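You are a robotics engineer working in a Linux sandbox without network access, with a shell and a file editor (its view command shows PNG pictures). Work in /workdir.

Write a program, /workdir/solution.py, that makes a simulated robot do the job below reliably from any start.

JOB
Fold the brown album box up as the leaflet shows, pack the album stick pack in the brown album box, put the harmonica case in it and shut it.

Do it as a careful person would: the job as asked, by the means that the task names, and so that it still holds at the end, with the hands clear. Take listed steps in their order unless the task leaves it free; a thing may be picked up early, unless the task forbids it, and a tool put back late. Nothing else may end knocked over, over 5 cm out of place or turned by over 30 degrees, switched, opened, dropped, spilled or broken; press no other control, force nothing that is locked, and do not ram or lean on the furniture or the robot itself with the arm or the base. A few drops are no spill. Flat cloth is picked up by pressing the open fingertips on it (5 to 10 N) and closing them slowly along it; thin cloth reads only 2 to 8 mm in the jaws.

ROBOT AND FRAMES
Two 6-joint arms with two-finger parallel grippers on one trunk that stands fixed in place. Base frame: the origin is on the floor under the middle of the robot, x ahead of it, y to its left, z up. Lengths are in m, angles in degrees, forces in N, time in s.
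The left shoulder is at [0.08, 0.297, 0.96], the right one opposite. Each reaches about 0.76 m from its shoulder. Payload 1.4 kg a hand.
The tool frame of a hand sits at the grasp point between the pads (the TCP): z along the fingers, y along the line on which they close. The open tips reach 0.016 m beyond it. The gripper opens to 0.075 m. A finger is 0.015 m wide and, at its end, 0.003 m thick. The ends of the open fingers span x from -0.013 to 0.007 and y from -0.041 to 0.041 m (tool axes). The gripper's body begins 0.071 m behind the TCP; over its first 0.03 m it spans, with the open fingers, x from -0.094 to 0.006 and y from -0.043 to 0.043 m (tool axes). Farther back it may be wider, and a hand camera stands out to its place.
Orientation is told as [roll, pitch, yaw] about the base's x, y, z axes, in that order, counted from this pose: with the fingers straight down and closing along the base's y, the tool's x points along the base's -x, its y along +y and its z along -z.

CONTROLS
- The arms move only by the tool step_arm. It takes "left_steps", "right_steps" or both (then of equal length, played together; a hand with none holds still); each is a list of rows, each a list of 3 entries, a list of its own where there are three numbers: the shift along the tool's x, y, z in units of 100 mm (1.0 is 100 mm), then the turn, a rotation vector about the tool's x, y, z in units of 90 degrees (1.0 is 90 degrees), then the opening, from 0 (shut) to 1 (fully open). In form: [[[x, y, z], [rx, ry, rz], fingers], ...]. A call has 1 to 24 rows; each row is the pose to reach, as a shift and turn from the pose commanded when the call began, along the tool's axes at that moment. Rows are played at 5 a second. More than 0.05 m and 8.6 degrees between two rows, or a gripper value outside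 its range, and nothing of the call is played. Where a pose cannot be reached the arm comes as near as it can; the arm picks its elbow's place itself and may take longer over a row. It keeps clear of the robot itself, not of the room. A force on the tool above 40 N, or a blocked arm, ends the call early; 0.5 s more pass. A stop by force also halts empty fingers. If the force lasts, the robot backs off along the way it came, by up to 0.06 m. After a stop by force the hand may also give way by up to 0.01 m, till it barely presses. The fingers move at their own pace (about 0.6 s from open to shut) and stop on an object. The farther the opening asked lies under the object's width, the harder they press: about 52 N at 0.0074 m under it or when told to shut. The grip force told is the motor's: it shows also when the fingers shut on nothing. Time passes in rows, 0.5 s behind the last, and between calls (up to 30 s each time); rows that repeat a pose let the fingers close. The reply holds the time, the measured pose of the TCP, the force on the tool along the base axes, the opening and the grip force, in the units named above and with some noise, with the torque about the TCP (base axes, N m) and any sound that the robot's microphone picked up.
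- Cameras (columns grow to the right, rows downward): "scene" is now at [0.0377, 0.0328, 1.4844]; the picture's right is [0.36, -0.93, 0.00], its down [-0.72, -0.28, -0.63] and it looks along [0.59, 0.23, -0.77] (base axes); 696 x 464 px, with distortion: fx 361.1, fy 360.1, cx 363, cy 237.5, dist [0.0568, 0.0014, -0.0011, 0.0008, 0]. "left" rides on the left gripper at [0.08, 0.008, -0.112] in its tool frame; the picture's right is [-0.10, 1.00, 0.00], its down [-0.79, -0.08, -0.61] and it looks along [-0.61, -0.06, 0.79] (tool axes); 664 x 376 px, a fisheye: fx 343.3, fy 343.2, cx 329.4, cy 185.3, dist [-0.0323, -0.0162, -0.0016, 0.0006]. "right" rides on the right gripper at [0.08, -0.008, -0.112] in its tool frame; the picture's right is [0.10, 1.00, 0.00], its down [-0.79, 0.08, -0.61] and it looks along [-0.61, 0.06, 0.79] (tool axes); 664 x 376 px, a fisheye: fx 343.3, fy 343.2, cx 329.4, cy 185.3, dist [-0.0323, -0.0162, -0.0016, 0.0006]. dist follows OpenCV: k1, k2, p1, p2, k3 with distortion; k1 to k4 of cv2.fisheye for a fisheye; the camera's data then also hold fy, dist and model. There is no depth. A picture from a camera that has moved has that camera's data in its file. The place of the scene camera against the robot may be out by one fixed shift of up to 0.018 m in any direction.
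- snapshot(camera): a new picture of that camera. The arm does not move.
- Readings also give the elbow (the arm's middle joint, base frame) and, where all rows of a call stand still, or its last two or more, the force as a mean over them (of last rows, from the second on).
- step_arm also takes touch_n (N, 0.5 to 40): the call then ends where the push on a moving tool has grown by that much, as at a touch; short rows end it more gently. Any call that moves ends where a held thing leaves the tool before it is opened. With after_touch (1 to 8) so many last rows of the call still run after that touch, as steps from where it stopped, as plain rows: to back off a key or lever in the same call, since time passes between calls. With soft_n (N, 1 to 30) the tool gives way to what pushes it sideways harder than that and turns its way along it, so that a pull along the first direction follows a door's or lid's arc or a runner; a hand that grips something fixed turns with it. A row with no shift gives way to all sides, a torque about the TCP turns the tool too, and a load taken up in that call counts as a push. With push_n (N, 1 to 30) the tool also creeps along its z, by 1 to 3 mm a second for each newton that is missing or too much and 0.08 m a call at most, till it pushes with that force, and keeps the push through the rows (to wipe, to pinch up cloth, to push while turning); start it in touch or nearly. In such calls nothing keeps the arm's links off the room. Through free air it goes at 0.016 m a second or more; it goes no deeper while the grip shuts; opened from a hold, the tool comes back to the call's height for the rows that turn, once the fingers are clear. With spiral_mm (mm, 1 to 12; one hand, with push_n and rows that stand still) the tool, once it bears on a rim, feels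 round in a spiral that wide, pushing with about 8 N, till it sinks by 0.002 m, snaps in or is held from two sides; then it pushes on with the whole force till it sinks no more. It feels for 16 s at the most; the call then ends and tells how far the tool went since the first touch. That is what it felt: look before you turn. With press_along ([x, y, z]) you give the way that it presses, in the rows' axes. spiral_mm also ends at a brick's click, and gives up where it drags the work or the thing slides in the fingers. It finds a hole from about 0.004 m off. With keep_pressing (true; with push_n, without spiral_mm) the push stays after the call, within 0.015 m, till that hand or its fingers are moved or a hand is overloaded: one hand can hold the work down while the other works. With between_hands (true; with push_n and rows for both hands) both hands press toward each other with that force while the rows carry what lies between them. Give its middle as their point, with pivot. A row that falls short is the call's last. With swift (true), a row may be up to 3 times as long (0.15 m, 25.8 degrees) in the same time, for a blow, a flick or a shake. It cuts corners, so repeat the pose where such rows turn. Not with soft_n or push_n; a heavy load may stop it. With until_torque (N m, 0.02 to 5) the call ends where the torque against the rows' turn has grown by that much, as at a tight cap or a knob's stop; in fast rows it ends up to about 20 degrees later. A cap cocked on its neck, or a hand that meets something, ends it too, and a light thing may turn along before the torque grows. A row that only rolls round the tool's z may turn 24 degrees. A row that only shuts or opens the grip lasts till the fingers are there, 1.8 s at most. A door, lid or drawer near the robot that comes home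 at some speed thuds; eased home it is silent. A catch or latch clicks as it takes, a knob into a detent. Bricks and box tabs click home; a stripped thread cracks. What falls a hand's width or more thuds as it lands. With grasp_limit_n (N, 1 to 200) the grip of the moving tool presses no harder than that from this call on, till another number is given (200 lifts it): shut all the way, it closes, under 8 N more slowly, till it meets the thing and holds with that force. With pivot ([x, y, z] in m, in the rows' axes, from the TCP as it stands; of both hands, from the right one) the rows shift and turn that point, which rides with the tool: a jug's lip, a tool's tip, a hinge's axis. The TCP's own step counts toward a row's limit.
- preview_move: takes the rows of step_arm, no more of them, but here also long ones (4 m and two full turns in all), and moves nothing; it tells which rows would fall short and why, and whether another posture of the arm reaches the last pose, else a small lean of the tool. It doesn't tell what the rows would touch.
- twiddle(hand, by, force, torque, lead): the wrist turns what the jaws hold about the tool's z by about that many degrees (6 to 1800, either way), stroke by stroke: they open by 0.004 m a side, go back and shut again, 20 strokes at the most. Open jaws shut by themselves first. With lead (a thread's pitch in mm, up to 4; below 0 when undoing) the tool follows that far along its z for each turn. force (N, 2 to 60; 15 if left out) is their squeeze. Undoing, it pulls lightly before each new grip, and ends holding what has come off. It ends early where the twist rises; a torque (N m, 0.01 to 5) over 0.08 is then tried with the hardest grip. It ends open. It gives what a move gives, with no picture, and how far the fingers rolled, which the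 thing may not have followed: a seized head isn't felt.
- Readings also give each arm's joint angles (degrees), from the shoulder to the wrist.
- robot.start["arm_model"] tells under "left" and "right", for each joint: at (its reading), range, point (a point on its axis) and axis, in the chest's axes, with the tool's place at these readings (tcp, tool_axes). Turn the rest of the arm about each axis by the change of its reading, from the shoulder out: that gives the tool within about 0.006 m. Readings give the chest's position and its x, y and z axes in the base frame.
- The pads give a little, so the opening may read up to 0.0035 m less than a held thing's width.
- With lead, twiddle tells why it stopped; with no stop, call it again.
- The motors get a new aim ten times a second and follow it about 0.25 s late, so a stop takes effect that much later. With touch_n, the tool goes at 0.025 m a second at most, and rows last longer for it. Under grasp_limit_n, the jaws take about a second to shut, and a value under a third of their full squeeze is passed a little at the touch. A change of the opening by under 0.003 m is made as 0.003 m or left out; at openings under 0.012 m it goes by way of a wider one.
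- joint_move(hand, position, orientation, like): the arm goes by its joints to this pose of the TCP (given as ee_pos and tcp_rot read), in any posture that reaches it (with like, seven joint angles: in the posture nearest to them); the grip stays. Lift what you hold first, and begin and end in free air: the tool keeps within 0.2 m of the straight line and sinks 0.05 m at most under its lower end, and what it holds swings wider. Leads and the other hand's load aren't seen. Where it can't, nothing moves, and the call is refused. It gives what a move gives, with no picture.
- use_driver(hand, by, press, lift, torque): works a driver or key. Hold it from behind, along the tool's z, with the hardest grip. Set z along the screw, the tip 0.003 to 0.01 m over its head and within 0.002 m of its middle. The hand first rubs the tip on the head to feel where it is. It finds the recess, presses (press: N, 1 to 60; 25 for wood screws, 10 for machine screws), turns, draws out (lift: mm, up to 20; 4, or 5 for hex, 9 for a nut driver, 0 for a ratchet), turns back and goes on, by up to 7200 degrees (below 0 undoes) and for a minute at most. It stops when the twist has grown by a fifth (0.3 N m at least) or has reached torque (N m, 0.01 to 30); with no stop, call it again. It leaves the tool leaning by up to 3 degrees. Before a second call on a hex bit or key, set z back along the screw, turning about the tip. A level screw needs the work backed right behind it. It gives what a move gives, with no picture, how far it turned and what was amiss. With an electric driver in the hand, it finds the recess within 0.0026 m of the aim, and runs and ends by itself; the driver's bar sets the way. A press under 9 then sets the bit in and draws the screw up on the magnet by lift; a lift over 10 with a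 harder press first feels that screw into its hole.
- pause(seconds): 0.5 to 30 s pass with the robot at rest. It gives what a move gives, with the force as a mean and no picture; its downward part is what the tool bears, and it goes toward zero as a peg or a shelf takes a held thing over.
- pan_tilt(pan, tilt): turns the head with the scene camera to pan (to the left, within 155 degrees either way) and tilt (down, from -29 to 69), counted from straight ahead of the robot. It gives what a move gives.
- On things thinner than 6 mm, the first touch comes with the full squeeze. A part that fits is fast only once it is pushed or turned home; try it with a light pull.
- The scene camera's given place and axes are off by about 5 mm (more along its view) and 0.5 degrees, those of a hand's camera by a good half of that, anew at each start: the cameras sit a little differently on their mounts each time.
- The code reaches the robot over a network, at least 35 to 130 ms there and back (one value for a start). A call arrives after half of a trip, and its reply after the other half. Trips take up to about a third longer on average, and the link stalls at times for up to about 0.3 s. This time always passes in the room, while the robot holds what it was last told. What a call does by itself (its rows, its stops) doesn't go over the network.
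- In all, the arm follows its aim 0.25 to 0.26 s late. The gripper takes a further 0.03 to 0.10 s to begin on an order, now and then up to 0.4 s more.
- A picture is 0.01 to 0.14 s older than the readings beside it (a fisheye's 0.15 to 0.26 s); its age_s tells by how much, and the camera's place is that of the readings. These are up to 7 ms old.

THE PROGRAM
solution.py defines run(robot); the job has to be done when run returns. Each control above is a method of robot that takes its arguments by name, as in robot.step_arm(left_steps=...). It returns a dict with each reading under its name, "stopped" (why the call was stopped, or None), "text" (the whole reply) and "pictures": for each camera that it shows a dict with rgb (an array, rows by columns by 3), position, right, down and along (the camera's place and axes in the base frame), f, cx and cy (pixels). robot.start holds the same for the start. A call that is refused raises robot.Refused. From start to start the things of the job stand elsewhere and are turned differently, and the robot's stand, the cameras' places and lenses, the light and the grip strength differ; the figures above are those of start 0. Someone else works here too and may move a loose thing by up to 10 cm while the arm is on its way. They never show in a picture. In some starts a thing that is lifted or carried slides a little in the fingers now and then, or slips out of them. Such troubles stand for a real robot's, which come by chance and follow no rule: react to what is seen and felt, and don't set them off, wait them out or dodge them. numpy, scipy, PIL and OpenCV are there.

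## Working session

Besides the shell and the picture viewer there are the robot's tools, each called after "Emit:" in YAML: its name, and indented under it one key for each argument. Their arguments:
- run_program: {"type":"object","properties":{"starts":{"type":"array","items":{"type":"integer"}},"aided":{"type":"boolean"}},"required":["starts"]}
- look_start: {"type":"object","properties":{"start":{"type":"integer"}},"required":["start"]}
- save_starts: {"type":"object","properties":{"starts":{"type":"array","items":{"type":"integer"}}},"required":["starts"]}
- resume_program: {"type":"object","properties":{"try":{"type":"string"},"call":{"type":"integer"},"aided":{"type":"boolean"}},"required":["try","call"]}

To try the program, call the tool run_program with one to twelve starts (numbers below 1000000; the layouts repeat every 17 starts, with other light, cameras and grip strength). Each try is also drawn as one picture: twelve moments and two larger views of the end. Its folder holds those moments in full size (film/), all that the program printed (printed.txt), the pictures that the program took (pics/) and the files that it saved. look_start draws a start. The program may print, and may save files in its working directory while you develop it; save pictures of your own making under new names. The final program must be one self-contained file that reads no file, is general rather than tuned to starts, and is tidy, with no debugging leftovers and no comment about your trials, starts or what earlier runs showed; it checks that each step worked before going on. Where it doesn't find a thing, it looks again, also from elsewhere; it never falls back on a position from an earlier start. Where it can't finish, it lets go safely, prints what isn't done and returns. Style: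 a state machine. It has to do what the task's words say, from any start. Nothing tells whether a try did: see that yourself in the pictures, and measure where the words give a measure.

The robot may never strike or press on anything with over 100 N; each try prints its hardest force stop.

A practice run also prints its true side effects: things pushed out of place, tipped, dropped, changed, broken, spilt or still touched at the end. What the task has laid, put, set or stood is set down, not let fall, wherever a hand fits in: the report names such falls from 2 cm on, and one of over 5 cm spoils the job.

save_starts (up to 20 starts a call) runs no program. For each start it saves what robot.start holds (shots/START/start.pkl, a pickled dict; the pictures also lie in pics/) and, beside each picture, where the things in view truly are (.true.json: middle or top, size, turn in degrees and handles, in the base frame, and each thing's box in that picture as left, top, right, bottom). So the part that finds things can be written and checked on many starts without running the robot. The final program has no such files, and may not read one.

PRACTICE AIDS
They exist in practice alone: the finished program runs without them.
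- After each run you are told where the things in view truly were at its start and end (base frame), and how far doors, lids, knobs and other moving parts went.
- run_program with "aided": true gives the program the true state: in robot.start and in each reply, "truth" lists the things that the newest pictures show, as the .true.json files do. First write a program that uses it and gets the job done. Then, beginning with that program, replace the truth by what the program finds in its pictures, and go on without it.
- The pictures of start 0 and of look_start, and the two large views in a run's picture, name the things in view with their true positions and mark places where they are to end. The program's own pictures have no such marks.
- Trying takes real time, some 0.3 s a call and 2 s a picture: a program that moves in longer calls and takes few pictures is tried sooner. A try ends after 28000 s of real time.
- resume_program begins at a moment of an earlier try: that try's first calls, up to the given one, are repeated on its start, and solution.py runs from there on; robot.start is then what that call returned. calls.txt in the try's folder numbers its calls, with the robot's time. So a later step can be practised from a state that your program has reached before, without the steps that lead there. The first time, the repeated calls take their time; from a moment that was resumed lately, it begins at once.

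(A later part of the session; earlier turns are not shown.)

```bash
cd /workdir/dev; cat f1t.py f2.py f3.py r1.py r2.py r3.py r4.py t_scan.py mock.py lay.py mont.py embed.py lg
```

```text
CUR = {}
def rep(tag):
    rig, arm, g, c = CUR['rig'], CUR['arm'], CUR.get('grip'), CUR['crease']; w = arm.width
    s = ''
    if g: s = 'B%s A%s th %.0f' % (g.measure(arm.here((g.corner, -g.flip * w / 2, TIP_Z)).at).round(), g.measure(arm.here((g.corner, g.flip * w / 2, TIP_Z)).at).round(), rotvec(arm.tool()[1] @ g.upright.T) @ g.axis)
    P(rig.n, tag, s, 'w %.0f g %.0f' % (w * 1e3, rig.reply[arm.hand + '_grip_force']), ' '.join(x for x in tstate(rig.reply).split() if x.startswith((short(c) + '=', 'box')) or c in ('inner', 'front', 'lid')))
def fold(rig, hand, crease, along, want, top=28):
    b = rig.belief; arm = rig.arms[hand]; CUR.update(rig=rig, arm=arm, crease=crease)
    room, flip, lean = max((min(joint_room(hand, q.tcp, q.R) for q in (Straddle(b.frames(), crease, along, f, l).heel(22, t, 70) for t in (0, top))) - abs(l), f, l) for f in (1, -1) for l in (0,)); P(crease, 'room %.0f' % room, flip, lean)
    g = Straddle(b.frames(), crease, along, flip, lean); arm.jump(g.heel(22, 0, 75, 100))
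    for k in range(8):
        angle = b.angles()[crease] + (b.angles()['top'] if crease == 'inner' else 0)
        if angle > want - 3: break
        g = Straddle(b.frames(), crease, along, flip, lean); arm.glide(g.heel(g.depth(angle), 0, 75, 25 + g.edge(angle)[1]), dwell=1)
        b.loosen(b.part['box'], [3, 3, 1.5]); SEEN[hand] = 1; look(rig, hand); rig.off = b.box - truepose(things(rig.reply['truth']))
        g = CUR['grip'] = Straddle(b.frames(), crease, along, flip, lean)
        if angle < 14: lift(arm, g, angle, max(21, top))
        elif angle < 38: scoop(arm, g, angle, min(top, 28))
        else: iron(arm, g, angle, top, want + 75)
        mirror(rig, True); rep('stroke %d' % k)
    arm.glide(g.heel(22, 0, 75, 100))
def drag(rig, hand, at, goal):
    b = rig.belief; arm = rig.arms[hand]; p = W(b, *at, 3); v = p - ROOT[hand]; R = ori(np.arctan2(v[1], v[0]) / RAD); box = b.box.copy()
    arm.jump(Pose(p + EZ * 0.08, R, 0.075)); arm.glide(Pose(p + EZ * 0.01, R, 0.075)); last = Pose(p, R, 0.075, push=-EZ * 8); arm.glide(last, speed=0.02)
    F = CARD.frames(goal, {}); q = F[1][0] + F[0][0] @ np.array([*at, 3]) / 1000; g = Pose(q, rot(EZ * (goal[2] - box[2])) @ R, 0.075, push=-EZ * 8 + unit(q - p) * 4)
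    arm.glide(g, start=last, speed=0.05, spin=20); arm.glide(g.but(push=-EZ), g.but(at=q + EZ * 0.08, push=0 * EZ), start=g); mirror(rig, True); P('dragged', goal, tstate(rig.reply))

def save(rig, tag):
    b = rig.belief; P('CHECKPOINT', tag, rig.n, tstate(rig.reply))
    pickle.dump((b.x, b.cov, b.mount, rig.off, rig.n, dict(SEEN), [{k: v for k, v in vars(a).items() if k != 'rig'} for a in rig.arms.values()]), open('state_%s.pkl' % tag, 'wb'))
def restore(robot, blob):
    import base64
    x, cov, mount, off, n, seen, arms = pickle.loads(base64.b64decode(blob)); rig = Rig.__new__(Rig); rig.robot = robot; rig.reply = robot.start
    b = rig.belief = Belief(dict(robot.start, pictures={h: dict(right=EX, down=EY, along=EZ, position=EX) for h in ROOT})); b.x, b.cov, b.mount, rig.off, rig.n = x, cov, mount, off, n; SEEN.update(seen)
    rig.arms = {h: Arm(h, rig) for h in ROOT}
    for a, d in zip(rig.arms.values(), arms): vars(a).update(d)
    return rig, b
HULL = np.array([(x, y, z) for x in (-0.092, 0.007) for y in (-0.04, 0.04) for z in (-0.071, -0.15)] + [(0.1, y, z) for y in (-0.025, 0.025) for z in (-0.1, -0.14)])
def plat(q):
    p = HULL @ q.R.T + q.tcp
    return np.maximum(p[:, 0] - 0.168, p[:, 2] - 0.88).min() * 1000
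def ear(rig, hand, crease, goal=160, **k):
    b = rig.belief; arm = rig.arms[hand]; CUR.update(rig=rig, arm=arm, crease=crease, grip=None); angle = b.angles()[crease]; opts = []
    for f in (1, -1):
        e = Ear(b.frames(), crease, f); ts = np.arange(angle, goal + 1, 4.); ok = np.array([min(joint_room(hand, q.tcp, q.R), plat(q)) > 7 for q in (e.pose(t, 3) for t in ts)])
        if ok[:12].any():
            i = ok.argmax(); j = i + np.append(~ok[i:], True).argmax() - 1; opts.append((ts[j] - 0.01 * ts[i], f, ts[i], ts[j]))
    _, flip, first, goal = max(opts); P(crease, flip, first, goal)
    arm.jump(Ear(b.frames(), crease, flip).pose(angle, 75, 70, first)); rig.call('pause', seconds=0.5)
    b.loosen(b.part['box'], [3, 3, 1.5]); look(rig, hand, True); rig.off = b.box - truepose(things(rig.reply['truth']))
    swing(arm, Ear(b.frames(), crease, flip), angle, first, goal, **k); mirror(rig, True); rep('let go')
def best(hand, make, options):
    return max((min(joint_room(hand, q.tcp, q.R) for q in make(*o)) * 1.0, o) for o in options)

def wall_grip(b, pitch):
    def room(side, y, f, l):
        w = Wall(b.frames(), side, y, f, l); ps = [w.pose(p) for p in (0, pitch / 2, pitch)]
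        return min(min(joint_room('left', q.tcp, q.R), plat(q)) for q in ps)
    return max((min(room(s, y, f, l), 20) - abs(l - 15) / 10, (s, y, f, l)) for s in (1,) for y in (28,) for f in (1, -1) for l in range(0, 21, 5))
def front(rig, part=0):
    b = rig.belief; L, R = rig.arms['left'], rig.arms['right']; CUR.update(rig=rig, arm=R, crease='front', grip=None)
    mk = lambda f, l, al: Straddle(b.frames(), 'front', al, f, l)
    room, o = max((min(min(joint_room('right', q.tcp, q.R) for q in (mk(f, l, 0).pose(p, 0, t, 20) for p, t in (((75, 100), -35), ((-10, 160), -20), ((0, 80), -15), ((-20, 50), -20), ((0, 25), 0)))), 25) - abs(l) / 2, (f, l, 0)) for f in (1, -1) for l in range(-25, 26, 5)); P('front', room, o)
    if part == 0:
        park(rig, 'left')
        for tilt, roll in ((0, 0), (0, 60), (10, -50)):
            q = mk(*o).pose((60, 130), 0, tilt, 75); R.jump(q.but(R=q.R @ rot(EZ * roll * 0.5))); rig.call('pause', seconds=0.5); look(rig, 'right', True)
        R.jump(mk(*o).pose((170, 170), 0, -30, 0))
        room, w = wall_grip(b, -30); P('wall', room, w); w = Wall(b.frames(), *w)
        L.jump(w.pose(0, 45, 80)); seize(L, w)
    CUR['grip'] = mk(*o); sweep(R, mk(*o), L, w)
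    h = L.here(); L.glide(h.but(width=0.04, push=0 * EZ), dwell=3); L.glide(h.but(width=0.04, push=0 * EZ, at=h.at + EZ * 0.08)); mirror(rig, True); R.glide(Pose([0.3, -0.15, 0.92], ori(30), 0.075), speed=0.15)

def afloat(rig, hand, crease, along, goal, first=-22):
    b = rig.belief; arm = rig.arms[hand]; CUR.update(rig=rig, arm=arm, crease=crease); angle = b.angles()[crease]
    room, flip = max((min(joint_room(hand, q.tcp, q.R) for q in (Straddle(b.frames(), crease, along, f, 0).heel(22, t, 70) for t in ((first, 20) if angle < 38 else (0, 32)))), f) for f in (1, -1)); P(crease, 'room %.0f' % room, flip)
    g = Straddle(b.frames(), crease, along, flip, 0); arm.jump(g.heel(22, 0, 75, 110))
    arm.glide(g.heel(g.depth(angle), 0, 75, 55 + g.edge(angle)[1]), dwell=1)
    b.loosen(b.part['box'], [3, 3, 1.5]); SEEN[hand] = 1; look(rig, hand, True); rig.off = b.box - truepose(things(rig.reply['truth']))
    g = CUR['grip'] = Straddle(b.frames(), crease, along, flip, 0, angle < 38)
    if angle < 38: scoop2(arm, g, angle + g.slope, min(first + angle + g.slope, 0), 20)
    else: iron(arm, g, angle, 32, goal)
    arm.glide(g.heel(22, 0, 75, 110)); mirror(rig, True); P('  ->', tstate(rig.reply))
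ITEM = {'album stick pack': (85, 50, 18), 'harmonica case': (108, 36, 23)}
def held(at, yaw, lean, gap, **k): return Pose(at, ori(yaw, lean), gap / 1000, **k)
def pack(rig, name, X, Y):
    b = rig.belief; t = TRUE[name]; size = ITEM[name]; p = np.array([*t['centre'][:2], TABLE + 0.007]); q = W(b, X, Y, 10)
    opts = [(min(15, *(joint_room(h, w.tcp, w.R) for w in (held(p, t['yaw'] + f, l, 0), held(p + EZ * 0.08, t['yaw'] + f, l, 0), held(q, b.box[2] + 90 + g, l, 0), held(q + EZ * 0.08, b.box[2] + 90 + g, l, 0)))) - abs(l) / 10, h, f, g, l) for h in ROOT for f in (0, 180) for g in (0, 180) for l in range(-20, 45, 5)]
    room, h, f, g, l = max(opts); P(name, max(opts)); arm = rig.arms[h]; park(rig, 'left' if h == 'right' else 'right'); y0, y1 = t['yaw'] + f, b.box[2] + 90 + g
    arm.jump(held(p + EZ * 0.09, y0, l, 75)); t = things(rig.reply['truth']).get(name, t); p[:2] = t['centre'][:2]; y0 = t['yaw'] + f; P(t['centre'], t['yaw'])
    arm.glide(held(p + EZ * 0.05, y0, l, 75), held(p, y0, l, 75)); arm.glide(held(p, y0, l, size[1], aim=0), dwell=6, grasp_limit_n=20); P('grip', arm.width, rig.reply[h + '_grip_force'])
    arm.glide(held(p + EZ * 0.075, y0, l, size[1], aim=0)); P('felt', arm.felt()); arm.glide(held(q + EZ * 0.075, y1, l, size[1], aim=0), speed=0.15, spin=40)
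    arm.glide(held(q + EZ * 0.012, y1, l, size[1], aim=0)); arm.glide(held(q, y1, l, size[1], aim=0, push=-EZ * 3), speed=0.03); P('set', arm.width, inbox(b, arm.here().at))
    arm.glide(held(q, y1, l, size[1] + 12), dwell=3, grasp_limit_n=200); arm.glide(held(q + EZ * 0.1, y1, l, size[1] + 12))
    t = things(rig.reply['truth']).get(name); P('now', t and (inbox(b, np.array(t['centre'])), t['yaw'] - b.box[2]))
def haul(rig, hand, goal):
    b = rig.belief; arm = rig.arms[hand]; box = b.box.copy()
    def at(pose, up, gap, f, l, **k):
        F = CARD.frames(pose, {}); return Pose(F[1][0] + F[0][0] @ np.array([-96.6, 0, 28 + up]) / 1000, ori(pose[2] + 90 + f, l), gap / 1000, **k)
    room, f, l = max((min(15, *(joint_room(hand, w.tcp, w.R) for w in (at(box, 0, 0, f, l), at(goal, 0, 0, f, l)))) - abs(l) / 10, f, l) for f in (0, 180) for l in range(-25, 30, 5)); P('haul', room, f, l)
    arm.jump(at(box, 90, 30, f, l)); arm.glide(at(box, 35, 30, f, l), at(box, 0, 30, f, l)); arm.glide(at(box, 0, 3, f, l, aim=0), dwell=3, grasp_limit_n=200)
    arm.glide(*[at(box + (goal - box) * k, 0, 3, f, l, aim=0) for k in np.linspace(0, 1, 6)[1:]], spin=25); arm.glide(at(goal, 0, 25, f, l), dwell=2); arm.glide(at(goal, 90, 25, f, l)); mirror(rig, True); P('hauled', goal, tstate(rig.reply))

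def lidrep(rig, tag):
    L = rig.arms['left']; g = CUR['g']
    P(rig.n, tag, 'tip', g.measure(L.here().at).round(), 'felt', np.array([L.felt() @ g.out, L.felt()[2]]), ' '.join(x for x in tstate(rig.reply).split() if x.split('=')[0] in ('back', 'lid', 'flap', 'wL', 'wR', 'inner', 'beL', 'beR') or 'box' in x))
def pickflip(b, hand, crease, along, places, leans=(0,)):
    return max((min(20, min(joint_room(hand, q.tcp, q.R) for q in (Straddle(b.frames(), crease, along, f, l).pose(p, 0, t, 0) for p, t in places))) - abs(l) / 3, f, l) for f in (1, -1) for l in leans)
def lid_at(total, s):
    back = min(90, 0.7 * total)
    return polar(48.9, back) + polar(s, total) + polar(1.5, total - 90)
def lid(rig):
    b = rig.belief; L, R = rig.arms['left'], rig.arms['right']
    o = pickflip(b, 'right', 'front', 0, (((-3, 50), -35), ((-3, 65), -45)), range(-25, 26, 5)); P('front', o); h = Straddle(b.frames(), 'front', 0, *o[1:])
    o = pickflip(b, 'left', 'back', 0, (((205, 0), -50), ((20, 140), -35), ((-100, 70), -15), ((-140, 50), -15)), range(-25, 26, 5)); P('back', o); g = CUR['g'] = Straddle(b.frames(), 'back', 0, *o[1:])
    L.jump(g.pose((225, 110), 0, -40, 0))
    R.jump(h.pose((-3, 110), 0, -35, 0)); R.glide(h.pose((-3, 60), 0, -35, 0), dwell=2); R.glide(h.pose((-3, 50), 0, -35, 0, press=12), speed=0.02); P('holder', h.measure(R.here().at))
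    def tip(place, tilt, **k): return g.pose(place, -3, tilt, 0, **k)
    L.glide(tip((222, 15), -50)); L.glide(tip((222, 3), -50, press=1), speed=0.02); lidrep(rig, 'down')
    last = tip((197, 3), -50, press=1, inward=1.5); L.glide(last, speed=0.02); lidrep(rig, 'touch')
    for total in (10, 20, 30, 45, 60, 75, 90, 105, 120, 130, 140, 150, 158):
        s = np.interp(total, (0, 25, 60, 110, 160), (146, 143, 128, 85, 95)); tilt = np.interp(total, (30, 90, 170), (-50, -35, -15))
        under = np.interp(total, (0, 25, 60), (5, 6, 0))
        f = np.interp(total, (0, 30, 110), (0.5, 1, 2))
        pose = tip(lid_at(total, s) + polar(under, total - 90), tilt, inward=f * sin(total) + (total < 25), press=-f * cos(total)); L.glide(pose, start=last, speed=0.06); last = pose; lidrep(rig, 'lid %d' % total)
        if total in (60, 130): rig.view('scene')
    rig.view('scene'); save(rig, 'ajar')
    return g, h, last
def run(robot):
    rig, b = restore(robot, BLOB); L, R = rig.arms['left'], rig.arms['right']
    g, h, last = lid(rig)
    R.glide(h.pose((30, 75), 0, -35, 0), h.pose((120, 130), 0, -35, 0)); lidrep(rig, 'holder off')
    for total, f in ((163, 2), (168, 3), (174, 5), (180, 8)):
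        pose = g.pose(lid_at(total, 95), -3, -15, 0, press=f); L.glide(pose, start=last, speed=0.04); last = pose; lidrep(rig, 'lid %d' % total)
    rig.view('scene'); rig.view('right')
    L.glide(g.pose((-60, 150), -3, -15, 0), speed=0.04); lidrep(rig, 'off'); rig.view('scene')
def together(rig, ways, starts):
    return rig.play({arm: arm.plan(way, 0.05, 40, starts[arm]) for arm, way in ways.items()})
class Servo:
    def __init__(s, rig): s.rig = rig; s.lead = {}; s.last = {}
    def go(s, goals, gain=0.7, limit=0.025):
        aims = {a: p.but(at=p.at + s.lead.setdefault(a, np.zeros(3))) for a, p in goals.items()}
        together(s.rig, {a: [p] for a, p in aims.items()}, {a: s.last.get(a) for a in aims}); s.last.update(aims)
        for a, p in goals.items():
            e = p.at - a.here(p.point).at; e = e * max(0, 1 - 0.001 / (np.linalg.norm(e) + 1e-9))
            s.lead[a] = np.clip(s.lead[a] + gain * e, -limit, limit)
def lid_at(total, s):
    return polar(48.9, min(90, 0.85 * total)) + polar(s, total) + polar(1.5, total - 90)
def run(robot):
    rig, b = setup(robot); mirror(rig, True)
    drag(rig, 'left', (0, 0), np.array([415, 165, 5.]) if b.box[2] < 10 else b.box + [-10, -30, 0])
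    for c in ('side L', 'side R'): fold(rig, 'left', c, 0, 93)
    save(rig, 'sides')
    for c in ('front ear L', 'front ear R', 'back ear L', 'back ear R'): ear(rig, 'left', c)
    save(rig, 'ears')
    park(rig, 'left'); rig.view('scene'); P(tstate(rig.reply))
def run(robot):
    rig, b = restore(robot, BLOB); L, R = rig.arms['left'], rig.arms['right']
    afloat(rig, 'left', 'wing R', -15, 0); park(rig, 'left')
    haul(rig, 'right', np.array([485, 50, 12.])); park(rig, 'right')
    afloat(rig, 'left', 'wing L', 15, 0)
    afloat(rig, 'left', 'flap', 0, 0)
    save(rig, 'scooped')
    afloat(rig, 'left', 'wing L', 15, 168)
    afloat(rig, 'left', 'wing R', -15, 168)
    save(rig, 'wings')
    afloat(rig, 'left', 'flap', 0, 155)
    save(rig, 'flap')
    park(rig, 'left'); rig.view('scene'); P(tstate(rig.reply))
def together(rig, ways, starts):
    return rig.play({arm: arm.plan(way, 0.05, 40, starts[arm]) for arm, way in ways.items()})
class Servo:
    def __init__(s, rig): s.rig = rig; s.lead = {}; s.last = {}
    def go(s, goals, gain=0.7, limit=0.025):
        aims = {a: p.but(at=p.at + s.lead.setdefault(a, np.zeros(3))) for a, p in goals.items()}
        together(s.rig, {a: [p] for a, p in aims.items()}, {a: s.last.get(a) for a in aims}); s.last.update(aims)
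        for a, p in goals.items():
            e = p.at - a.here(p.point).at; e = e * max(0, 1 - 0.001 / (np.linalg.norm(e) + 1e-9))
            s.lead[a] = np.clip(s.lead[a] + gain * e, -limit, limit)
def lid_at(total, s):
    return polar(48.9, min(90, 0.85 * total)) + polar(s, total) + polar(1.5, total - 90)
def run(robot):
    rig, b = restore(robot, BLOB); L, R = rig.arms['left'], rig.arms['right']
    h = Straddle(b.frames(), 'front', 0, -1, 10); g = CUR['g'] = Straddle(b.frames(), 'back', 0, 1, -5)
    L.jump(g.pose((250, 110), 0, -40, 0))
    R.jump(h.pose((-3, 110), 0, -40, 0)); R.glide(h.pose((-3, 60), 0, -40, 0), dwell=2); R.glide(h.pose((-3, 50), 0, -40, 0, press=12), speed=0.02); P('holder', h.measure(R.here().at))
    def tip(place, tilt, gap=0, **k): return g.pose(place, -gap / 2 - 3, tilt, gap, **k)
    L.glide(tip((245, 40), -50), tip((232, 12), -50)); L.glide(tip((228, 3), -50, press=2), speed=0.02); lidrep(rig, 'down')
    last = tip((197, 3), -50, press=1, inward=1.5); L.glide(last, speed=0.02); lidrep(rig, 'touch')
    def on_lid(total, inward=0):
        s = np.interp(total, (0, 25, 60, 90, 120), (146, 143, 128, 90, 52)); tilt = np.interp(total, (30, 90), (-50, -33))
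        under = np.interp(total, (0, 25, 60), (5, 6, 0)); f = np.interp(total, (0, 30, 90, 120), (0.5, 1, 1.5, 3))
        return tip(lid_at(total, s) + polar(under, total - 90), tilt, np.interp(total, (105, 135), (0, 60)), inward=f * sin(total) + (total < 25) + inward, press=-f * cos(total))
    for part in ((10, 20, 30), (45, 60), (75, 90), (105, 120), (135,)):
        way = [on_lid(t) for t in part]; L.glide(*way, start=last, speed=0.06); last = way[-1]; lidrep(rig, 'lid %d' % part[-1])
        if things(rig.reply['truth'])['back wall']['now'] < 10: return
    R.glide(h.pose((15, 66), 0, -40, 0), h.pose((70, 100), 0, -45, 0)); lidrep(rig, 'holder off')
    sv = Servo(rig); sv.last[L] = last
    for t in (143, 150, 155, 155): sv.go({L: on_lid(t)}); lidrep(rig, 'lid %d' % t)
    rig.view('scene'); rig.view('right'); mirror(rig, True); save(rig, 'ajar'); a = b.angles(); total = a['back'] + a['lid']
    h = Straddle(b.frames(), 'front', 0, -1, 10)
    def on_flap(total, flap, r, f=0):
        p = lid_at(total, 153.1) + polar(r, total + flap) + polar(1.5, total + flap - 90)
        return h.pose((-p[0] - 163.4, p[1]), -1.5, -45, 0, inward=f)
    R.glide(on_flap(total, 30, 45), on_flap(total, 45, 34), speed=0.04)
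    for flap in (55, 65, 75, 85, 95, 103, 108):
        f = np.interp(flap, (50, 95), (0, 3))
        sv.go({R: on_flap(total, flap, np.interp(flap, (55, 100), (33, 27)), f), L: on_lid(155, f)}); lidrep(rig, 'flap %d' % flap); P('    ', h.measure(R.here().at), R.felt() @ h.out, sv.lead[R] * 1e3, sv.lead[L] * 1e3)
    for d in (4, 8, 11):
        sv.go({R: on_flap(total + d, 108 - d / 3, 27, 3), L: on_lid(155 + d, 3)}); lidrep(rig, 'down %d' % d); P('    ', h.measure(R.here().at), R.felt() @ h.out)
    rig.view('scene')
    together(rig, {R: [h.pose((15, 65), 0, -45, 0)], L: [on_lid(166).but(push=-EZ * 5)]}, sv.last); lidrep(rig, 'off'); save(rig, 'tucked')
    R.glide(h.pose((100, 130), 0, -45, 0)); last = on_lid(166).but(push=-EZ * 5)
    for total, f in ((174, 6), (180, 8), (180, 12)):
        pose = on_lid(total).but(push=-EZ * f); L.glide(pose, start=last, speed=0.04); last = pose; lidrep(rig, 'lid %d' % total)
    L.glide(tip((-48, 58), -33, 72), tip((-48, 150), -33, 72), start=last, speed=0.04); lidrep(rig, 'off'); rig.view('scene'); rig.call('pause', seconds=20); lidrep(rig, 'later')

def run(robot):
    rig, b = restore(robot, BLOB); L, R = rig.arms['left'], rig.arms['right']
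    g = CUR['g'] = Straddle(b.frames(), 'back', 0, 1, -5); h = Straddle(b.frames(), 'front', 0, -1, 10)
    def tip(place, tilt, gap=0, **k): return g.pose(place, -gap / 2 - 3, tilt, gap, **k)
    def on_lid(total, inward=0): return tip(lid_at(total, 52), -33, 60, inward=3 * sin(total) + inward, press=-3 * cos(total))
    a = b.angles(); total = a['back'] + a['lid']; sv = Servo(rig); sv.last[L] = on_lid(155); sv.lead[L] = np.array([-6.4, 3.1, -3.1]) / 1000; sv.last[L].at += sv.lead[L]
    def on_flap(total, flap, r, f=0):
        p = lid_at(total, 153.1) + polar(r, total + flap) + polar(1.5, total + flap - 90)
        return h.pose((-p[0] - 163.4, p[1]), -1.5, -45, 0, inward=f)
    R.glide(on_flap(total, 30, 45), on_flap(total, 45, 34), speed=0.04)
    def show(t): lidrep(rig, t); P('    ', h.measure(R.here().at), '%.1f' % (R.felt() @ h.out))
    for flap in (60, 80, 100):
        f = np.interp(flap, (50, 95), (0, 3.5))
        sv.go({R: on_flap(total, flap, np.interp(flap, (55, 100), (33, 28)), f), L: on_lid(155, f)}); show('flap %d' % flap)
    for d, z in ((0, 86), (4, 76), (8, 66), (11, 58)):
        sv.go({R: h.pose((-23, z), -1.5, -45, 0, inward=4), L: on_lid(155 + d, 4)}); show('down %d' % d)
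    rig.view('scene')
    together(rig, {R: [h.pose((15, 65), 0, -45, 0)], L: [on_lid(168).but(push=-EZ * 5)]}, sv.last); lidrep(rig, 'off'); save(rig, 'tucked')
    R.glide(h.pose((100, 130), 0, -45, 0)); last = on_lid(168).but(push=-EZ * 5)
    for total, f in ((174, 6), (180, 8), (180, 12)):
        pose = on_lid(total).but(push=-EZ * f); L.glide(pose, start=last, speed=0.04); last = pose; lidrep(rig, 'lid %d' % total)
    L.glide(tip((-48, 58), -33, 72), tip((-48, 150), -33, 72), start=last, speed=0.04); lidrep(rig, 'off'); rig.view('scene'); rig.call('pause', seconds=20); lidrep(rig, 'later')
from lib import *
from lay import truth,truepose
import sys,time
ims=[]
for s in range(17):
    D=pickle.load(open(f'scans/{s}.pkl','rb')); b=Belief(D['start']); v=View('scene',*D['views'][0]); b.admit(v); cam=b.camera(v)[0]; T=truth(s); t0=time.time()
    chart=Chart(WORKSPACE,0.75,0.005); level=np.clip((v.brown-0.1)/0.04,-1,1)*(1-v.blind)
    st=Chart((0,0),0.37,0.005).fill(CARD.slabs(CARD.frames((0,0,0),{})),0.02)
    f,sc=chart.search(chart.warp(cam,level),st,180); b.reset(b.part['box'],[*f.place[:2]*1000,f.turn],[30,30,5])
    b.x,b.cov,share,n=b.fit_card(v,(5,3,3)); cam=b.camera(v)[0]
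    tb,lf=find_table_and_leaflet(v,cam,b.frames())
    its=packing_list(); ok=[i.find(v,cam,tb) for i in its]
    print(s,'sc %.2f'%sc,b.box-truepose(T)*[1e3,1e3,1],'share %.2f'%share,n,'leaf',lf and (tb.local(lf.place)[:2]*1e3,lf.turn),'tab',tb.place[:2]*1e3,tb.turn,[(np.append((i.footing.place[:2]-T[i.name]['centre'][:2])*1e3,wrap(i.footing.turn-T[i.name]['yaw'],180)),round(i.error,1),i.size[2]) for i,o in zip(its,ok) if o].__repr__().replace('array','').replace('np.float64',''),'%.1f'%(time.time()-t0))
    ch=Chart((0.5,0.2),0.62,0.004); im=np.ascontiguousarray(ch.warp(cam,v.rgb)[:,:,::-1].astype(np.uint8))
    def draw(pts,c): cv2.polylines(im,[cv2.convexHull(np.round((np.array(pts)[:,:2]-ch.middle)/ch.cell+ch.count).astype(np.int32))],True,c,1)
    draw(tb.world(rectangle(*TABLE_SIZE)),(0,255,0))
    if lf: draw(shadow(cam,lf.world(LEAFLET[:4])),(0,0,255))
    for i,o in zip(its,ok):
        if o: draw(shadow(cam,i.corners()),(0,255,255))
    im=np.ascontiguousarray(im.transpose(1,0,2)[::-1,::-1]); cv2.putText(im,str(s),(5,20),0,0.7,(0,255,255),2); ims.append(im)
ims+=[0*im]
cv2.imwrite('/tmp/m.png',np.vstack([np.hstack(ims[i:i+6]) for i in range(0,18,6)]))
"""Kinematic stand-in for the robot: python3 mock.py START [START...]"""
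import sys,os,pickle,runpy,copy,glob,json,numpy as np,cv2
sys.path.insert(0,'/workdir/dev')
from lay import truth,truepose
class Refused(Exception): pass
class Robot:
    Refused=Refused
    def __init__(s,n,G):
        s.G=G; s.n=n; st=pickle.load(open(f'/workdir/shots/{n}/start.pkl','rb')); s.T=truth(n); s.pose=truepose(s.T)*[1000,1000,1]; s.ang={}
        s.cmd={h:(np.array(st[h+'_ee_pos']),G['from_rpy'](st[h+'_tcp_rot'])) for h in('left','right')}; s.w={h:0.075 for h in s.cmd}; s.t=0; s.st=st; s.calls=0
        s.mount={h:((np.array(st['pictures'][h]['position'])-s.cmd[h][0])@s.cmd[h][1],np.array([st['pictures'][h][k] for k in('right','down','along')])@s.cmd[h][1]) for h in s.cmd}
        s.start=dict(st,truth=list(s.T.values())); s.items={k:dict(s.T[k]) for k in('album stick pack','harmonica case') if k in s.T}
    def reply(s):
        s.calls+=1; r=dict(stopped=None,text='',time=s.t,truth=list(s.T.values()),pictures={})
        for h,(p,R) in s.cmd.items(): r.update({h+'_ee_pos':p.tolist(),h+'_tcp_rot':s.G['to_rpy'](R).tolist(),h+'_gripper_width':s.w[h],h+'_grip_force':0,h+'_contact_force':[0,0,0],h+'_mean force':[0,0,0]})
        return r
    def check(s,h,p,R):
        m=s.G['joint_room'](h,p,R)
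        if m<0: print('MOCK: out of reach',s.calls+1,h,round(m,1),s.G['inverse'](h,p,R)[0].round())
    def step_arm(s,left_steps=None,right_steps=None,**k):
        for h,rows in(('left',left_steps),('right',right_steps)):
            if not rows: continue
            json.dumps(rows); assert 1<=len(rows)<=24; p0,R0=s.cmd[h]; a,A=p0,R0
            for d,v,g in rows:
                p,R=p0+R0@np.array(d)/10,R0@s.G['rot'](np.array(v)*90); assert 0<=g<=1 and np.linalg.norm(p-a)<=0.05 and np.linalg.norm(s.G['rotvec'](A.T@R))<=8.6; a,A=p,R
            s.check(h,p,R); s.cmd[h]=(p,R); s.w[h]=g*0.075
        s.t+=0.6+0.2*len(left_steps or right_steps); return s.reply()
    def joint_move(s,hand,position,orientation,like=None):
        s.cmd[hand]=(np.array(position),s.G['from_rpy'](orientation)); s.check(hand,*s.cmd[hand]); s.t+=1.1; return s.reply()
    def pause(s,seconds): s.t+=seconds+.6; return s.reply()
    def pan_tilt(s,pan,tilt): s.t+=1; return s.reply()
    def snapshot(s,camera):
        G=s.G; pic=dict(s.st['pictures'][camera]); s.calls+=1
        if camera!='scene':
            p,R=s.cmd[camera]; pic['position']=p+R@s.mount[camera][0]; pic['right'],pic['down'],pic['along']=s.mount[camera][1]@R.T
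        cam=G['Camera'](pic,np.array(pic['position']),np.array([pic[k] for k in('right','down','along')])); im=np.full(pic['rgb'].shape,(125,130,138),np.uint8); F=G['CARD'].frames(s.pose,s.ang); polys=[]
        for i,k in enumerate(G['NAMES']):
            o=np.array(G['PANELS'][k][3],float); o=np.vstack([a+(b-a)*np.linspace(0,1,20)[:,None] for a,b in zip(o,np.roll(o,-1,0))])
            for z in(0,1,2,3):
                Wp=np.c_[o,0*o[:,0]+z]/1000@F[0][i].T+F[1][i]; polys.append((-np.linalg.norm(Wp.mean(0)-cam.place),Wp,0.8+0.2*abs(F[0][i][2,2])))
        for _,Wp,sh in sorted(polys,key=lambda a:a[0]): cv2.fillPoly(im,[np.round(cam.project(Wp)*16).astype(np.int32)],(200*sh,165*sh,110*sh),cv2.LINE_AA,4)
        pic['rgb']=im; return dict(stopped=None,text='',pictures={camera:pic},truth=list(s.T.values()))
if __name__=='__main__':
    os.makedirs('/tmp/mock',exist_ok=True); os.chdir('/tmp/mock'); os.system('rm -f *; cp /workdir/solution.py .')
    for n in sys.argv[1:]:
        G=runpy.run_path('solution.py'); G=G['run'].__globals__; r=Robot(int(n),G); G['MOCK']=r; G['run'](r); print('mock',n,'time',round(r.t),'calls',r.calls)
import json,glob,pickle,numpy as np
def truth(s):
    T={}
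    for f in glob.glob(f'/workdir/shots/{s}/pics/*.true.json'):
        t=json.load(open(f)); t=t['things'] if isinstance(t,dict) else t
        for x in t: T[x['name'].replace('brown album box','').strip() or 'box']=x
    return T
PIV={'lid flap':(0,283.5),'wall top':(0,-130.7),'front wall':(0,-81.5),'back wall':(0,81.5),'lid':(0,131),'left side':(-96.5,0),'right side':(96.5,0)}
def truepose(T):
    A=[(0,0)]+[v for k,v in PIV.items() if k in T and abs(T[k]['pivot'][2]-0.741)<0.002]; Bq=[T['box']['centre'][:2]]+[T[k]['pivot'][:2] for k in PIV if k in T and abs(T[k]['pivot'][2]-0.741)<0.002]
    A=np.array(A)@[1e-3,1e-3j]; Bq=np.array(Bq)@[1,1j]
    z=((Bq-Bq.mean())*np.conj(A-A.mean())).sum() if len(A)>2 else np.exp(1j*np.radians(T['box']['yaw'])); z/=abs(z); c=Bq.mean()-z*A.mean()
    return np.array([c.real,c.imag,np.degrees(np.angle(z))])
if __name__=='__main__':
  for s in range(17):
    T=truth(s); b=T['box']; c=np.array(b['centre'][:2]); a=np.radians(b['yaw']); R=np.array([[np.cos(a),-np.sin(a)],[np.sin(a),np.cos(a)]])
    o='%2d box %s %3.0f |'%(s,c,b['yaw'])
    for k in ('album stick pack','harmonica case'):
        if k in T:
            p=np.array(T[k]['centre'][:2]); v=p-[0.06,-0.3]
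            o+=' %s yaw %4.0f box(%4.0f,%4.0f) dR %.3f dL %.3f az %3.0f|'%(p,T[k]['yaw'],*(R.T@(p-c)*1000),np.linalg.norm(v),np.linalg.norm(p-[0.06,0.3]),np.degrees(np.arctan2(v[1],v[0])))
    print(o,[k for k in T if k not in('album stick pack','harmonica case','box','inside') and 'now' not in T[k]])
import sys,glob,cv2,numpy as np,os
# usage: mont.py run cols scale name...   (names: 004_left, film/03, or a glob)
if os.path.exists('/tmp/m.png'): os.remove('/tmp/m.png')
run=sorted(glob.glob('/workdir/runs/%s*'%(sys.argv[1] if sys.argv[1]!='-' else '')))[-1]; cols=int(sys.argv[2]); sc=float(sys.argv[3])
ims=[]
for n in sys.argv[4:]:
    crop=None
    if ':' in n: n,c=n.split(':'); crop=list(map(int,c.split(',')))
    fs=sorted(glob.glob(f'{run}/pics/{n}.png')+glob.glob(f'{run}/{n}.png')+glob.glob(f'{run}/{n}.jpg'))
    for f in fs:
        im=cv2.imread(f)
        if '/pics/' in f and 'scene' not in f: im=cv2.rotate(im,cv2.ROTATE_180)
        if crop: im=im[crop[1]:crop[3],crop[0]:crop[2]]
        im=cv2.resize(im,None,fx=sc,fy=sc,interpolation=cv2.INTER_AREA if sc<1 else cv2.INTER_CUBIC)
        cv2.putText(im,os.path.basename(f)[:-4],(3,14),0,0.5,(0,255,255),1); ims.append(im)
W=max(i.shape[1] for i in ims); rows=[]
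for k in range(0,len(ims),cols):
    g=ims[k:k+cols]; H=max(i.shape[0] for i in g); r=np.zeros((H,W*cols,3),np.uint8)
    for j,i in enumerate(g): r[:i.shape[0],j*W:j*W+i.shape[1]]=i
    rows.append(r)
cv2.imwrite('/tmp/m.png',np.vstack(rows))
import sys,glob,base64
run=sorted(glob.glob('/workdir/runs/%s*'%sys.argv[1]))[-1]
open('/workdir/dev/st.py','w').write('BLOB = %r\n'%base64.b64encode(open(f'{run}/state_{sys.argv[2]}.pkl','rb').read()))
#!/bin/bash
cd /workdir/runs; d=$(ls -d ${1}* | tail -1); cat $d/log.txt | cut -c1-${W:-150} | head -${N:-90}
```

View /workdir/start0/pics/000_scene.png

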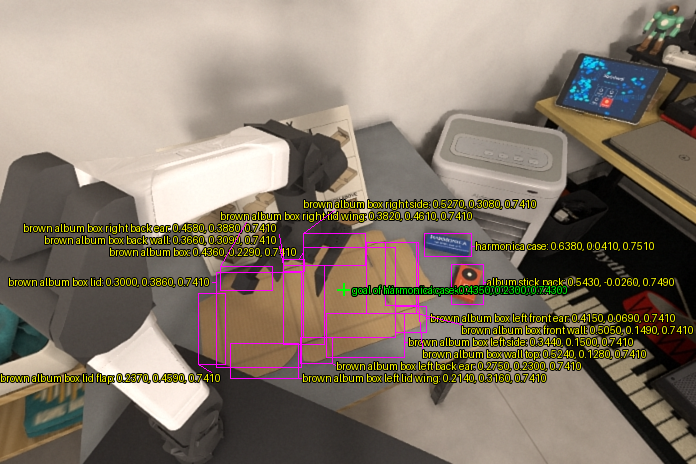

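```bash
cd /workdir; ls runs | tr '\n' ' '; ls runs/044_start13 runs/044_start13/film; cd dev; ./mk.sh; python3 t_scan.py 2>&1 | cut -c1-260
```

```text
002_start6 003_start6 004_start4 005_start4 006_start15 007_start15 007_start2 008_start14 008_start15 009_start14 009_start15 010_start14 011_start14 011_start15 012_start10 012_start16 012_start4 012_start8 013_start10 013_start8 014_start10 014_start8 015_start10 015_start16 016_start10 016_start8 017_start0 017_start1 017_start2 017_start3 017_start4 017_start5 017_start6 017_start7 017_start8 018_start10 018_start11 018_start12 018_start13 018_start14 018_start15 018_start16 018_start9 019_start10 019_start7 020_start10 020_start13 021_start10 021_start13 022_start13 023_start13 024_start13 025_start13 026_start13 027_start13 028_start13 029_start13 030_start13 031_start13 032_start13 033_start13 034_start13 035_start13 036_start13 037_start13 038_start13 039_start13 040_start13 041_start13 042_start13 043_start13 044_start13 runs/044_start13:
calls.txt
film
film.png
log.txt
pics
printed.txt
solution.py
state_tucked.pkl

runs/044_start13/film:
00_711s.png
01_711s.png
02_748s.png
03_748s.png
04_748s.png
05_748s.png
06_757s.png
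07_757s.png
08_757s.png
09_757s.png
10_778s.png
11_778s.png
0.3518755 0.9230376
0 sc 0.89 [-7.8  6.1 -0.1] share 0.99 326 leaf (array([-2.4, 67.2]), np.float64(44.0)) tab [540. 355.] 46.0 [(([-7.2,  5. ,  2. ]), (3.1), (0.018))] 0.7
0.4490059 0.9526311
1 sc 0.88 [10.7  4.9  0.3] share 0.92 364 leaf (array([ 0.5, 14.1]), np.float64(45.0)) tab [625. 280.] 47.0 [] 0.7
0.34768268 0.9213102
2 sc 0.74 [10.5 10.  -0.1] share 0.98 266 leaf (array([3.6, 3.5]), np.float64(46.0)) tab [440. 325.] 46.0 [(([10.4,  8.6, -3.7]), (3.8), (0.018)), (([ 7.5,  8.8, -5. ]), (4.4), (0.023))] 0.7
0.38340813 0.95128846
3 sc 0.76 [-12.2  -1.4   0. ] share 0.98 284 leaf (array([-7.1, 14.1]), np.float64(45.0)) tab [500. 245.] 45.0 [] 0.7
0.3446019 0.94683284
4 sc 0.66 [3.5 7.5 0.6] share 0.98 246 leaf (array([-6.9,  7.2]), np.float64(46.0)) tab [440. 330.] 46.0 [] 0.7
0.36714515 0.9264337
5 sc 0.73 [  4.1 -13.1   0.1] share 0.98 258 leaf (array([3.6, 3.5]), np.float64(45.0)) tab [470. 265.] 46.0 [(([  7.5, -15.4,   1. ]), (4.2), (0.018)), (([  3.9, -12.8,  -4. ]), (4.1), (0.023))] 0.7
0.5236723 0.94689643
6 sc 0.93 [-1.8  9.4 -0.5] share 0.98 380 leaf (array([-5.,  0.]), np.float64(0.0)) tab [685. 230.] 0.0 [(([-5.1,  9.2, -4. ]), (2.9), (0.018)), (([-3.3,  7.5, -0. ]), (4.2), (0.023))] 0.7
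0.5056724 0.9514846
7 sc 0.92 [ 5.1  1.9 -0.2] share 0.92 382 leaf (array([10.,  5.]), np.float64(0.0)) tab [675. 220.] 0.0 [(([ 2.3,  0.8, -1. ]), (3.5), (0.018))] 0.7
0.3505337 0.9228925
8 sc 0.78 [ 1.  -8.5  0.4] share 0.96 267 leaf (array([32.4, 71.3]), np.float64(45.0)) tab [500. 280.] 51.0 [(([ 4.2, -8.4,  2. ]), (3.2), (0.018))] 0.7
0.42606002 0.9485032
9 sc 0.89 [-0.   5.  -0.6] share 0.98 380 leaf (array([-7.1,  7.1]), np.float64(44.0)) tab [580. 325.] 45.0 [(([ 1.1,  1. , -2. ]), (4.1), (0.018))] 0.7
0.5121782 0.93155926
10 sc 0.92 [ 1.4 -0.7 -0.3] share 0.98 382 leaf (array([-5.,  5.]), np.float64(0.0)) tab [640. 270.] 0.0 [(([ 0.4, -1.5,  2. ]), (3.0), (0.018)), (([ 1.3, -1.9,  4. ]), (3.9), (0.023))] 0.7
0.36938712 0.92379683
11 sc 0.75 [ 4.7 -5.7  0.3] share 0.95 280 leaf (array([14.9, 13.4]), np.float64(45.0)) tab [505. 365.] 48.0 [(([ 8.3, -6.4, -1. ]), (4.0), (0.018))] 0.7
0.35506228 0.9320192
12 sc 0.66 [-6.4 -1.2 -0. ] share 0.91 250 leaf (array([ 9.3, 63.4]), np.float64(45.0)) tab [500. 305.] 47.0 [(([-7.5, -0.1, -6. ]), (5.0), (0.023))] 0.7
0.35504508 0.93136966
13 sc 0.88 [10.6  7.2  0. ] share 0.98 326 leaf (array([ 82.6, 117. ]), np.float64(43.0)) tab [565. 275.] 60.0 [(([11.7,  6.3,  5. ]), (3.7), (0.018))] 0.7
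0.40890938 0.95193976
14 sc 0.85 [ -0.1 -11.5  -0.3] share 0.98 322 leaf (array([-7.1,  7.1]), np.float64(44.0)) tab [545. 275.] 45.0 [(([ -0.9, -12.7,   3. ]), (3.6), (0.018))] 0.7
0.3843859 0.94129544
15 sc 0.83 [-9.4 -3.9 -0.2] share 0.96 309 leaf (array([-7.1,  7.1]), np.float64(45.0)) tab [500. 245.] 45.0 [(([-9.2, -5.5, -0. ]), (3.6), (0.018))] 0.7
0.50855404 0.95883757
16 sc 0.93 [ 2.1 -3.9  0.1] share 0.93 381 leaf (array([5., 5.]), np.float64(0.0)) tab [675. 215.] 0.0 [(([ 2.4, -5. ,  0. ]), (3.2), (0.018)), (([ 2.4, -4. ,  1. ]), (4.8), (0.023))] 0.7
```

View /tmp/m.png

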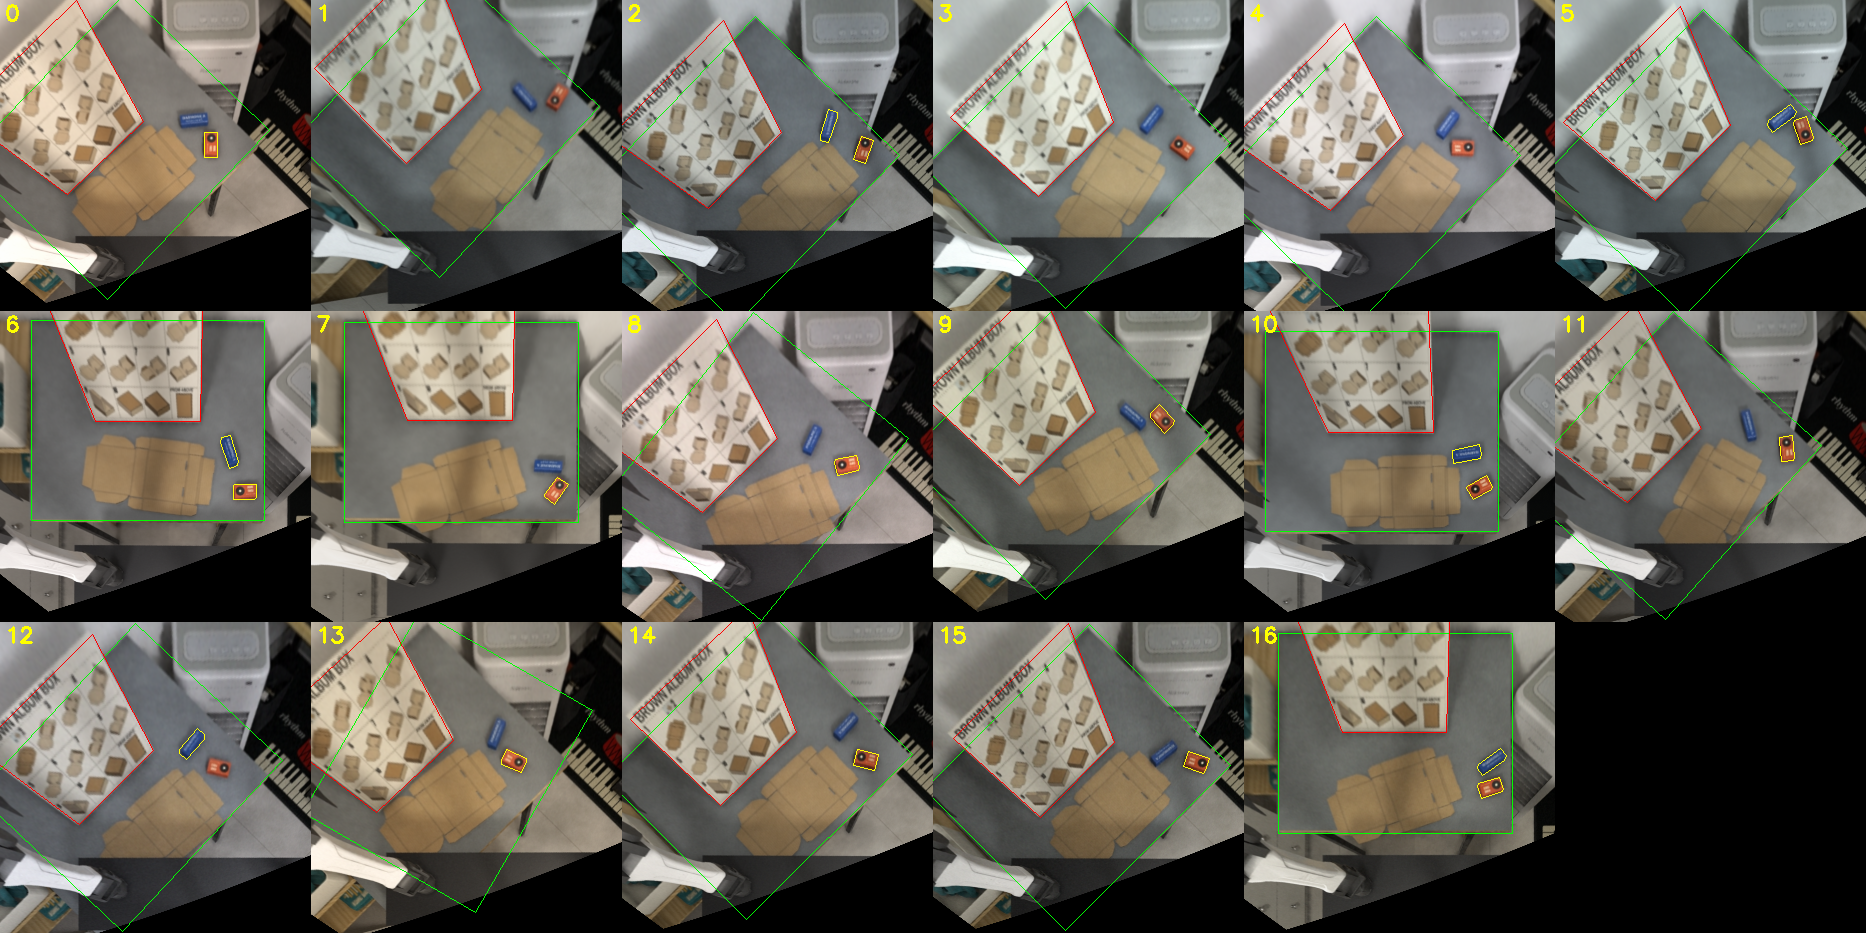

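```bash
cd /workdir/dev; python3 - <<'E'
import re
s=open('src/35_find.py').read()
a=s.index('    table = chart.search(np.maximum(alike'); b=s.index('class Item')
s=s[:a]+'''    top = frame.fill([rectangle(*TABLE_SIZE)], 0.05)
    table, _ = chart.search(np.maximum(alike, -0.3), top, 90)
    foot = frame.fill([rectangle(0.12, 0.42) + (0.06, 0, 0)], 0.03)
    foot[:, frame.count + 6:] = np.maximum(foot[:, frame.count + 6:], 0) / 3
    leaflet, score = chart.search(-alike * chart.fill([table.world(rectangle(*TABLE_SIZE - 0.04))]), foot, 100)
    hidden = chart.fill([shadow(camera, leaflet.world(LEAFLET))])
    table, _ = chart.overlay(alike * (1 - hidden) + hidden * 0.3, top, leaflet.turn + np.arange(-2, 3.0))
    return (table, leaflet) if score > 0.6 else (None, None)


'''+s[b:]
open('src/35_find.py','w').write(s)
E
./mk.sh; python3 t_scan.py 2>&1 | cut -c1-130; python3 - <<'E'
import sys; sys.path.insert(0,'/workdir/dev')
from lay import *
for s in (0,5): 
    T=truth(s); print({k:v for k,v in T.items() if k in('album stick pack','harmonica case')})
E
```

```text
0 sc 0.89 [-7.8  6.1 -0.1] share 0.99 326 leaf (array([-7.1,  7.1]), np.float64(44.0)) tab [500. 400.] 45.0 [(([-7.2,  5. ,  2. ])
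1 sc 0.88 [10.7  4.9  0.3] share 0.92 364 leaf (array([-6.8, 14.3]), np.float64(45.0)) tab [630. 285.] 46.0 [] 0.7
2 sc 0.74 [10.5 10.  -0.1] share 0.98 266 leaf (array([-7.1, -0. ]), np.float64(46.0)) tab [445. 335.] 45.0 [(([10.4,  8.6, -3.7])
3 sc 0.76 [-12.2  -1.4   0. ] share 0.98 284 leaf (array([-10.6,  10.6]), np.float64(45.0)) tab [500. 250.] 45.0 [] 0.6
4 sc 0.66 [3.5 7.5 0.6] share 0.98 246 leaf (array([-6.9,  7.2]), np.float64(46.0)) tab [440. 330.] 46.0 [] 0.6
5 sc 0.73 [  4.1 -13.1   0.1] share 0.98 258 leaf (array([-7.1, -0. ]), np.float64(45.0)) tab [475. 275.] 45.0 [(([  7.5, -15.4,  
6 sc 0.93 [-1.8  9.4 -0.5] share 0.98 380 leaf (array([-10. ,  -0.2]), np.float64(0.0)) tab [690. 230.] -1.0 [(([-5.1,  9.2, -4. ]
7 sc 0.92 [ 5.1  1.9 -0.2] share 0.92 382 leaf (array([-10.,   5.]), np.float64(0.0)) tab [695. 220.] 0.0 [(([ 2.3,  0.8, -1. ]), 
8 sc 0.78 [ 1.  -8.5  0.4] share 0.96 267 leaf (array([-3.5,  3.6]), np.float64(45.0)) tab [470. 350.] 46.0 [(([ 4.2, -8.4,  2. ])
9 sc 0.89 [-0.   5.  -0.6] share 0.98 380 leaf (array([-10.6,   3.5]), np.float64(44.0)) tab [580. 330.] 45.0 [(([ 1.1,  1. , -2. 
10 sc 0.92 [ 1.4 -0.7 -0.3] share 0.98 382 leaf (array([-5.,  5.]), np.float64(0.0)) tab [640. 270.] 0.0 [(([ 0.4, -1.5,  2. ]), (
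11 sc 0.75 [ 4.7 -5.7  0.3] share 0.95 280 leaf (array([-3.5,  3.6]), np.float64(45.0)) tab [510. 385.] 46.0 [(([ 8.3, -6.4, -1. ]
12 sc 0.66 [-6.4 -1.2 -0. ] share 0.91 250 leaf (array([-7.1, -0. ]), np.float64(45.0)) tab [465. 360.] 45.0 [(([-7.5, -0.1, -6. ]
13 sc 0.88 [10.6  7.2  0. ] share 0.98 326 leaf (array([-10.6,  74.2]), np.float64(43.0)) tab [565. 360.] 45.0 [(([11.7,  6.3,  5.
14 sc 0.85 [ -0.1 -11.5  -0.3] share 0.98 322 leaf (array([-7.1,  7.1]), np.float64(44.0)) tab [545. 275.] 45.0 [(([ -0.9, -12.7, 
15 sc 0.83 [-9.4 -3.9 -0.2] share 0.96 309 leaf (array([-10.6,   3.5]), np.float64(45.0)) tab [500. 250.] 45.0 [(([-9.2, -5.5, -0.
16 sc 0.93 [ 2.1 -3.9  0.1] share 0.93 381 leaf (array([-10.,   5.]), np.float64(0.0)) tab [690. 215.] 0.0 [(([ 2.4, -5. ,  0. ]),
{'album stick pack': {'name': 'album stick pack', 'centre': [0.543, -0.026, 0.749], 'size': [0.085, 0.05, 0.018], 'yaw': 178.0, 'tilt': 0, 'foot_top_z': [0.74, 0.758], 'box': [137, 212, 179, 258]}, 'harmonica case': {'name': 'harmonica case', 'centre': [0.638, 0.041, 0.751], 'size': [0.108, 0.036, 0.023], 'yaw': -84.0, 'tilt': 0, 'foot_top_z': [0.74, 0.763]}}
{'album stick pack': {'name': 'album stick pack', 'centre': [0.585, -0.154, 0.749], 'size': [0.085, 0.05, 0.018], 'yaw': 17.0, 'tilt': 0, 'foot_top_z': [0.74, 0.758], 'box': [149, 222, 175, 245]}, 'harmonica case': {'name': 'harmonica case', 'centre': [0.633, -0.07, 0.751], 'size': [0.108, 0.036, 0.023], 'yaw': -50.0, 'tilt': 0, 'foot_top_z': [0.74, 0.763], 'box': [248, 246, 264, 274]}}
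```

```bash
cd /workdir/dev; cat > t_item.py <<'E'
from lib import *
from lay import truth,truepose
ims=[]
for s in (0,1,3,4,7,12,13,14):
    D=pickle.load(open(f'scans/{s}.pkl','rb')); b=Belief(D['start']); v=View('scene',*D['views'][0]); b.admit(v); T=truth(s)
    b.reset(b.part['box'],truepose(T)*[1e3,1e3,1],[.1,.1,.1]); 
    for r in ((12,8,5,3),(5,3)): b.x,b.cov,share,n=b.fit_card(v,r)
    cam=b.camera(v)[0]
    for it in packing_list():
        t=T[it.name]; it.footing=Footing(t['centre'],t['yaw']); px=cam.project(it.corners()); c=px.mean(0).astype(int); x0,y0=c-32
        lv=v.rgb@it.colour/(v.rgb.sum(2)+25)
        a=cv2.resize(v.picture['rgb'][y0:y0+64,x0:x0+64,::-1],None,fx=3.5,fy=3.5,interpolation=cv2.INTER_NEAREST); m=cv2.resize((lv[y0:y0+64,x0:x0+64]>0.2).astype(np.uint8),None,fx=3.5,fy=3.5,interpolation=cv2.INTER_NEAREST)
        cv2.drawContours(a,cv2.findContours(m,cv2.RETR_LIST,cv2.CHAIN_APPROX_NONE)[0],-1,(0,255,0),1)
        cv2.polylines(a,[cv2.convexHull(((px-(x0,y0)+.5)*3.5).astype(np.int32))],True,(0,255,255),1); ims.append(a)
cv2.imwrite('/tmp/m.png',np.vstack([np.hstack(ims[i:i+8]) for i in (0,8)]))
E
python3 t_item.py
```

```text
(no output)
```

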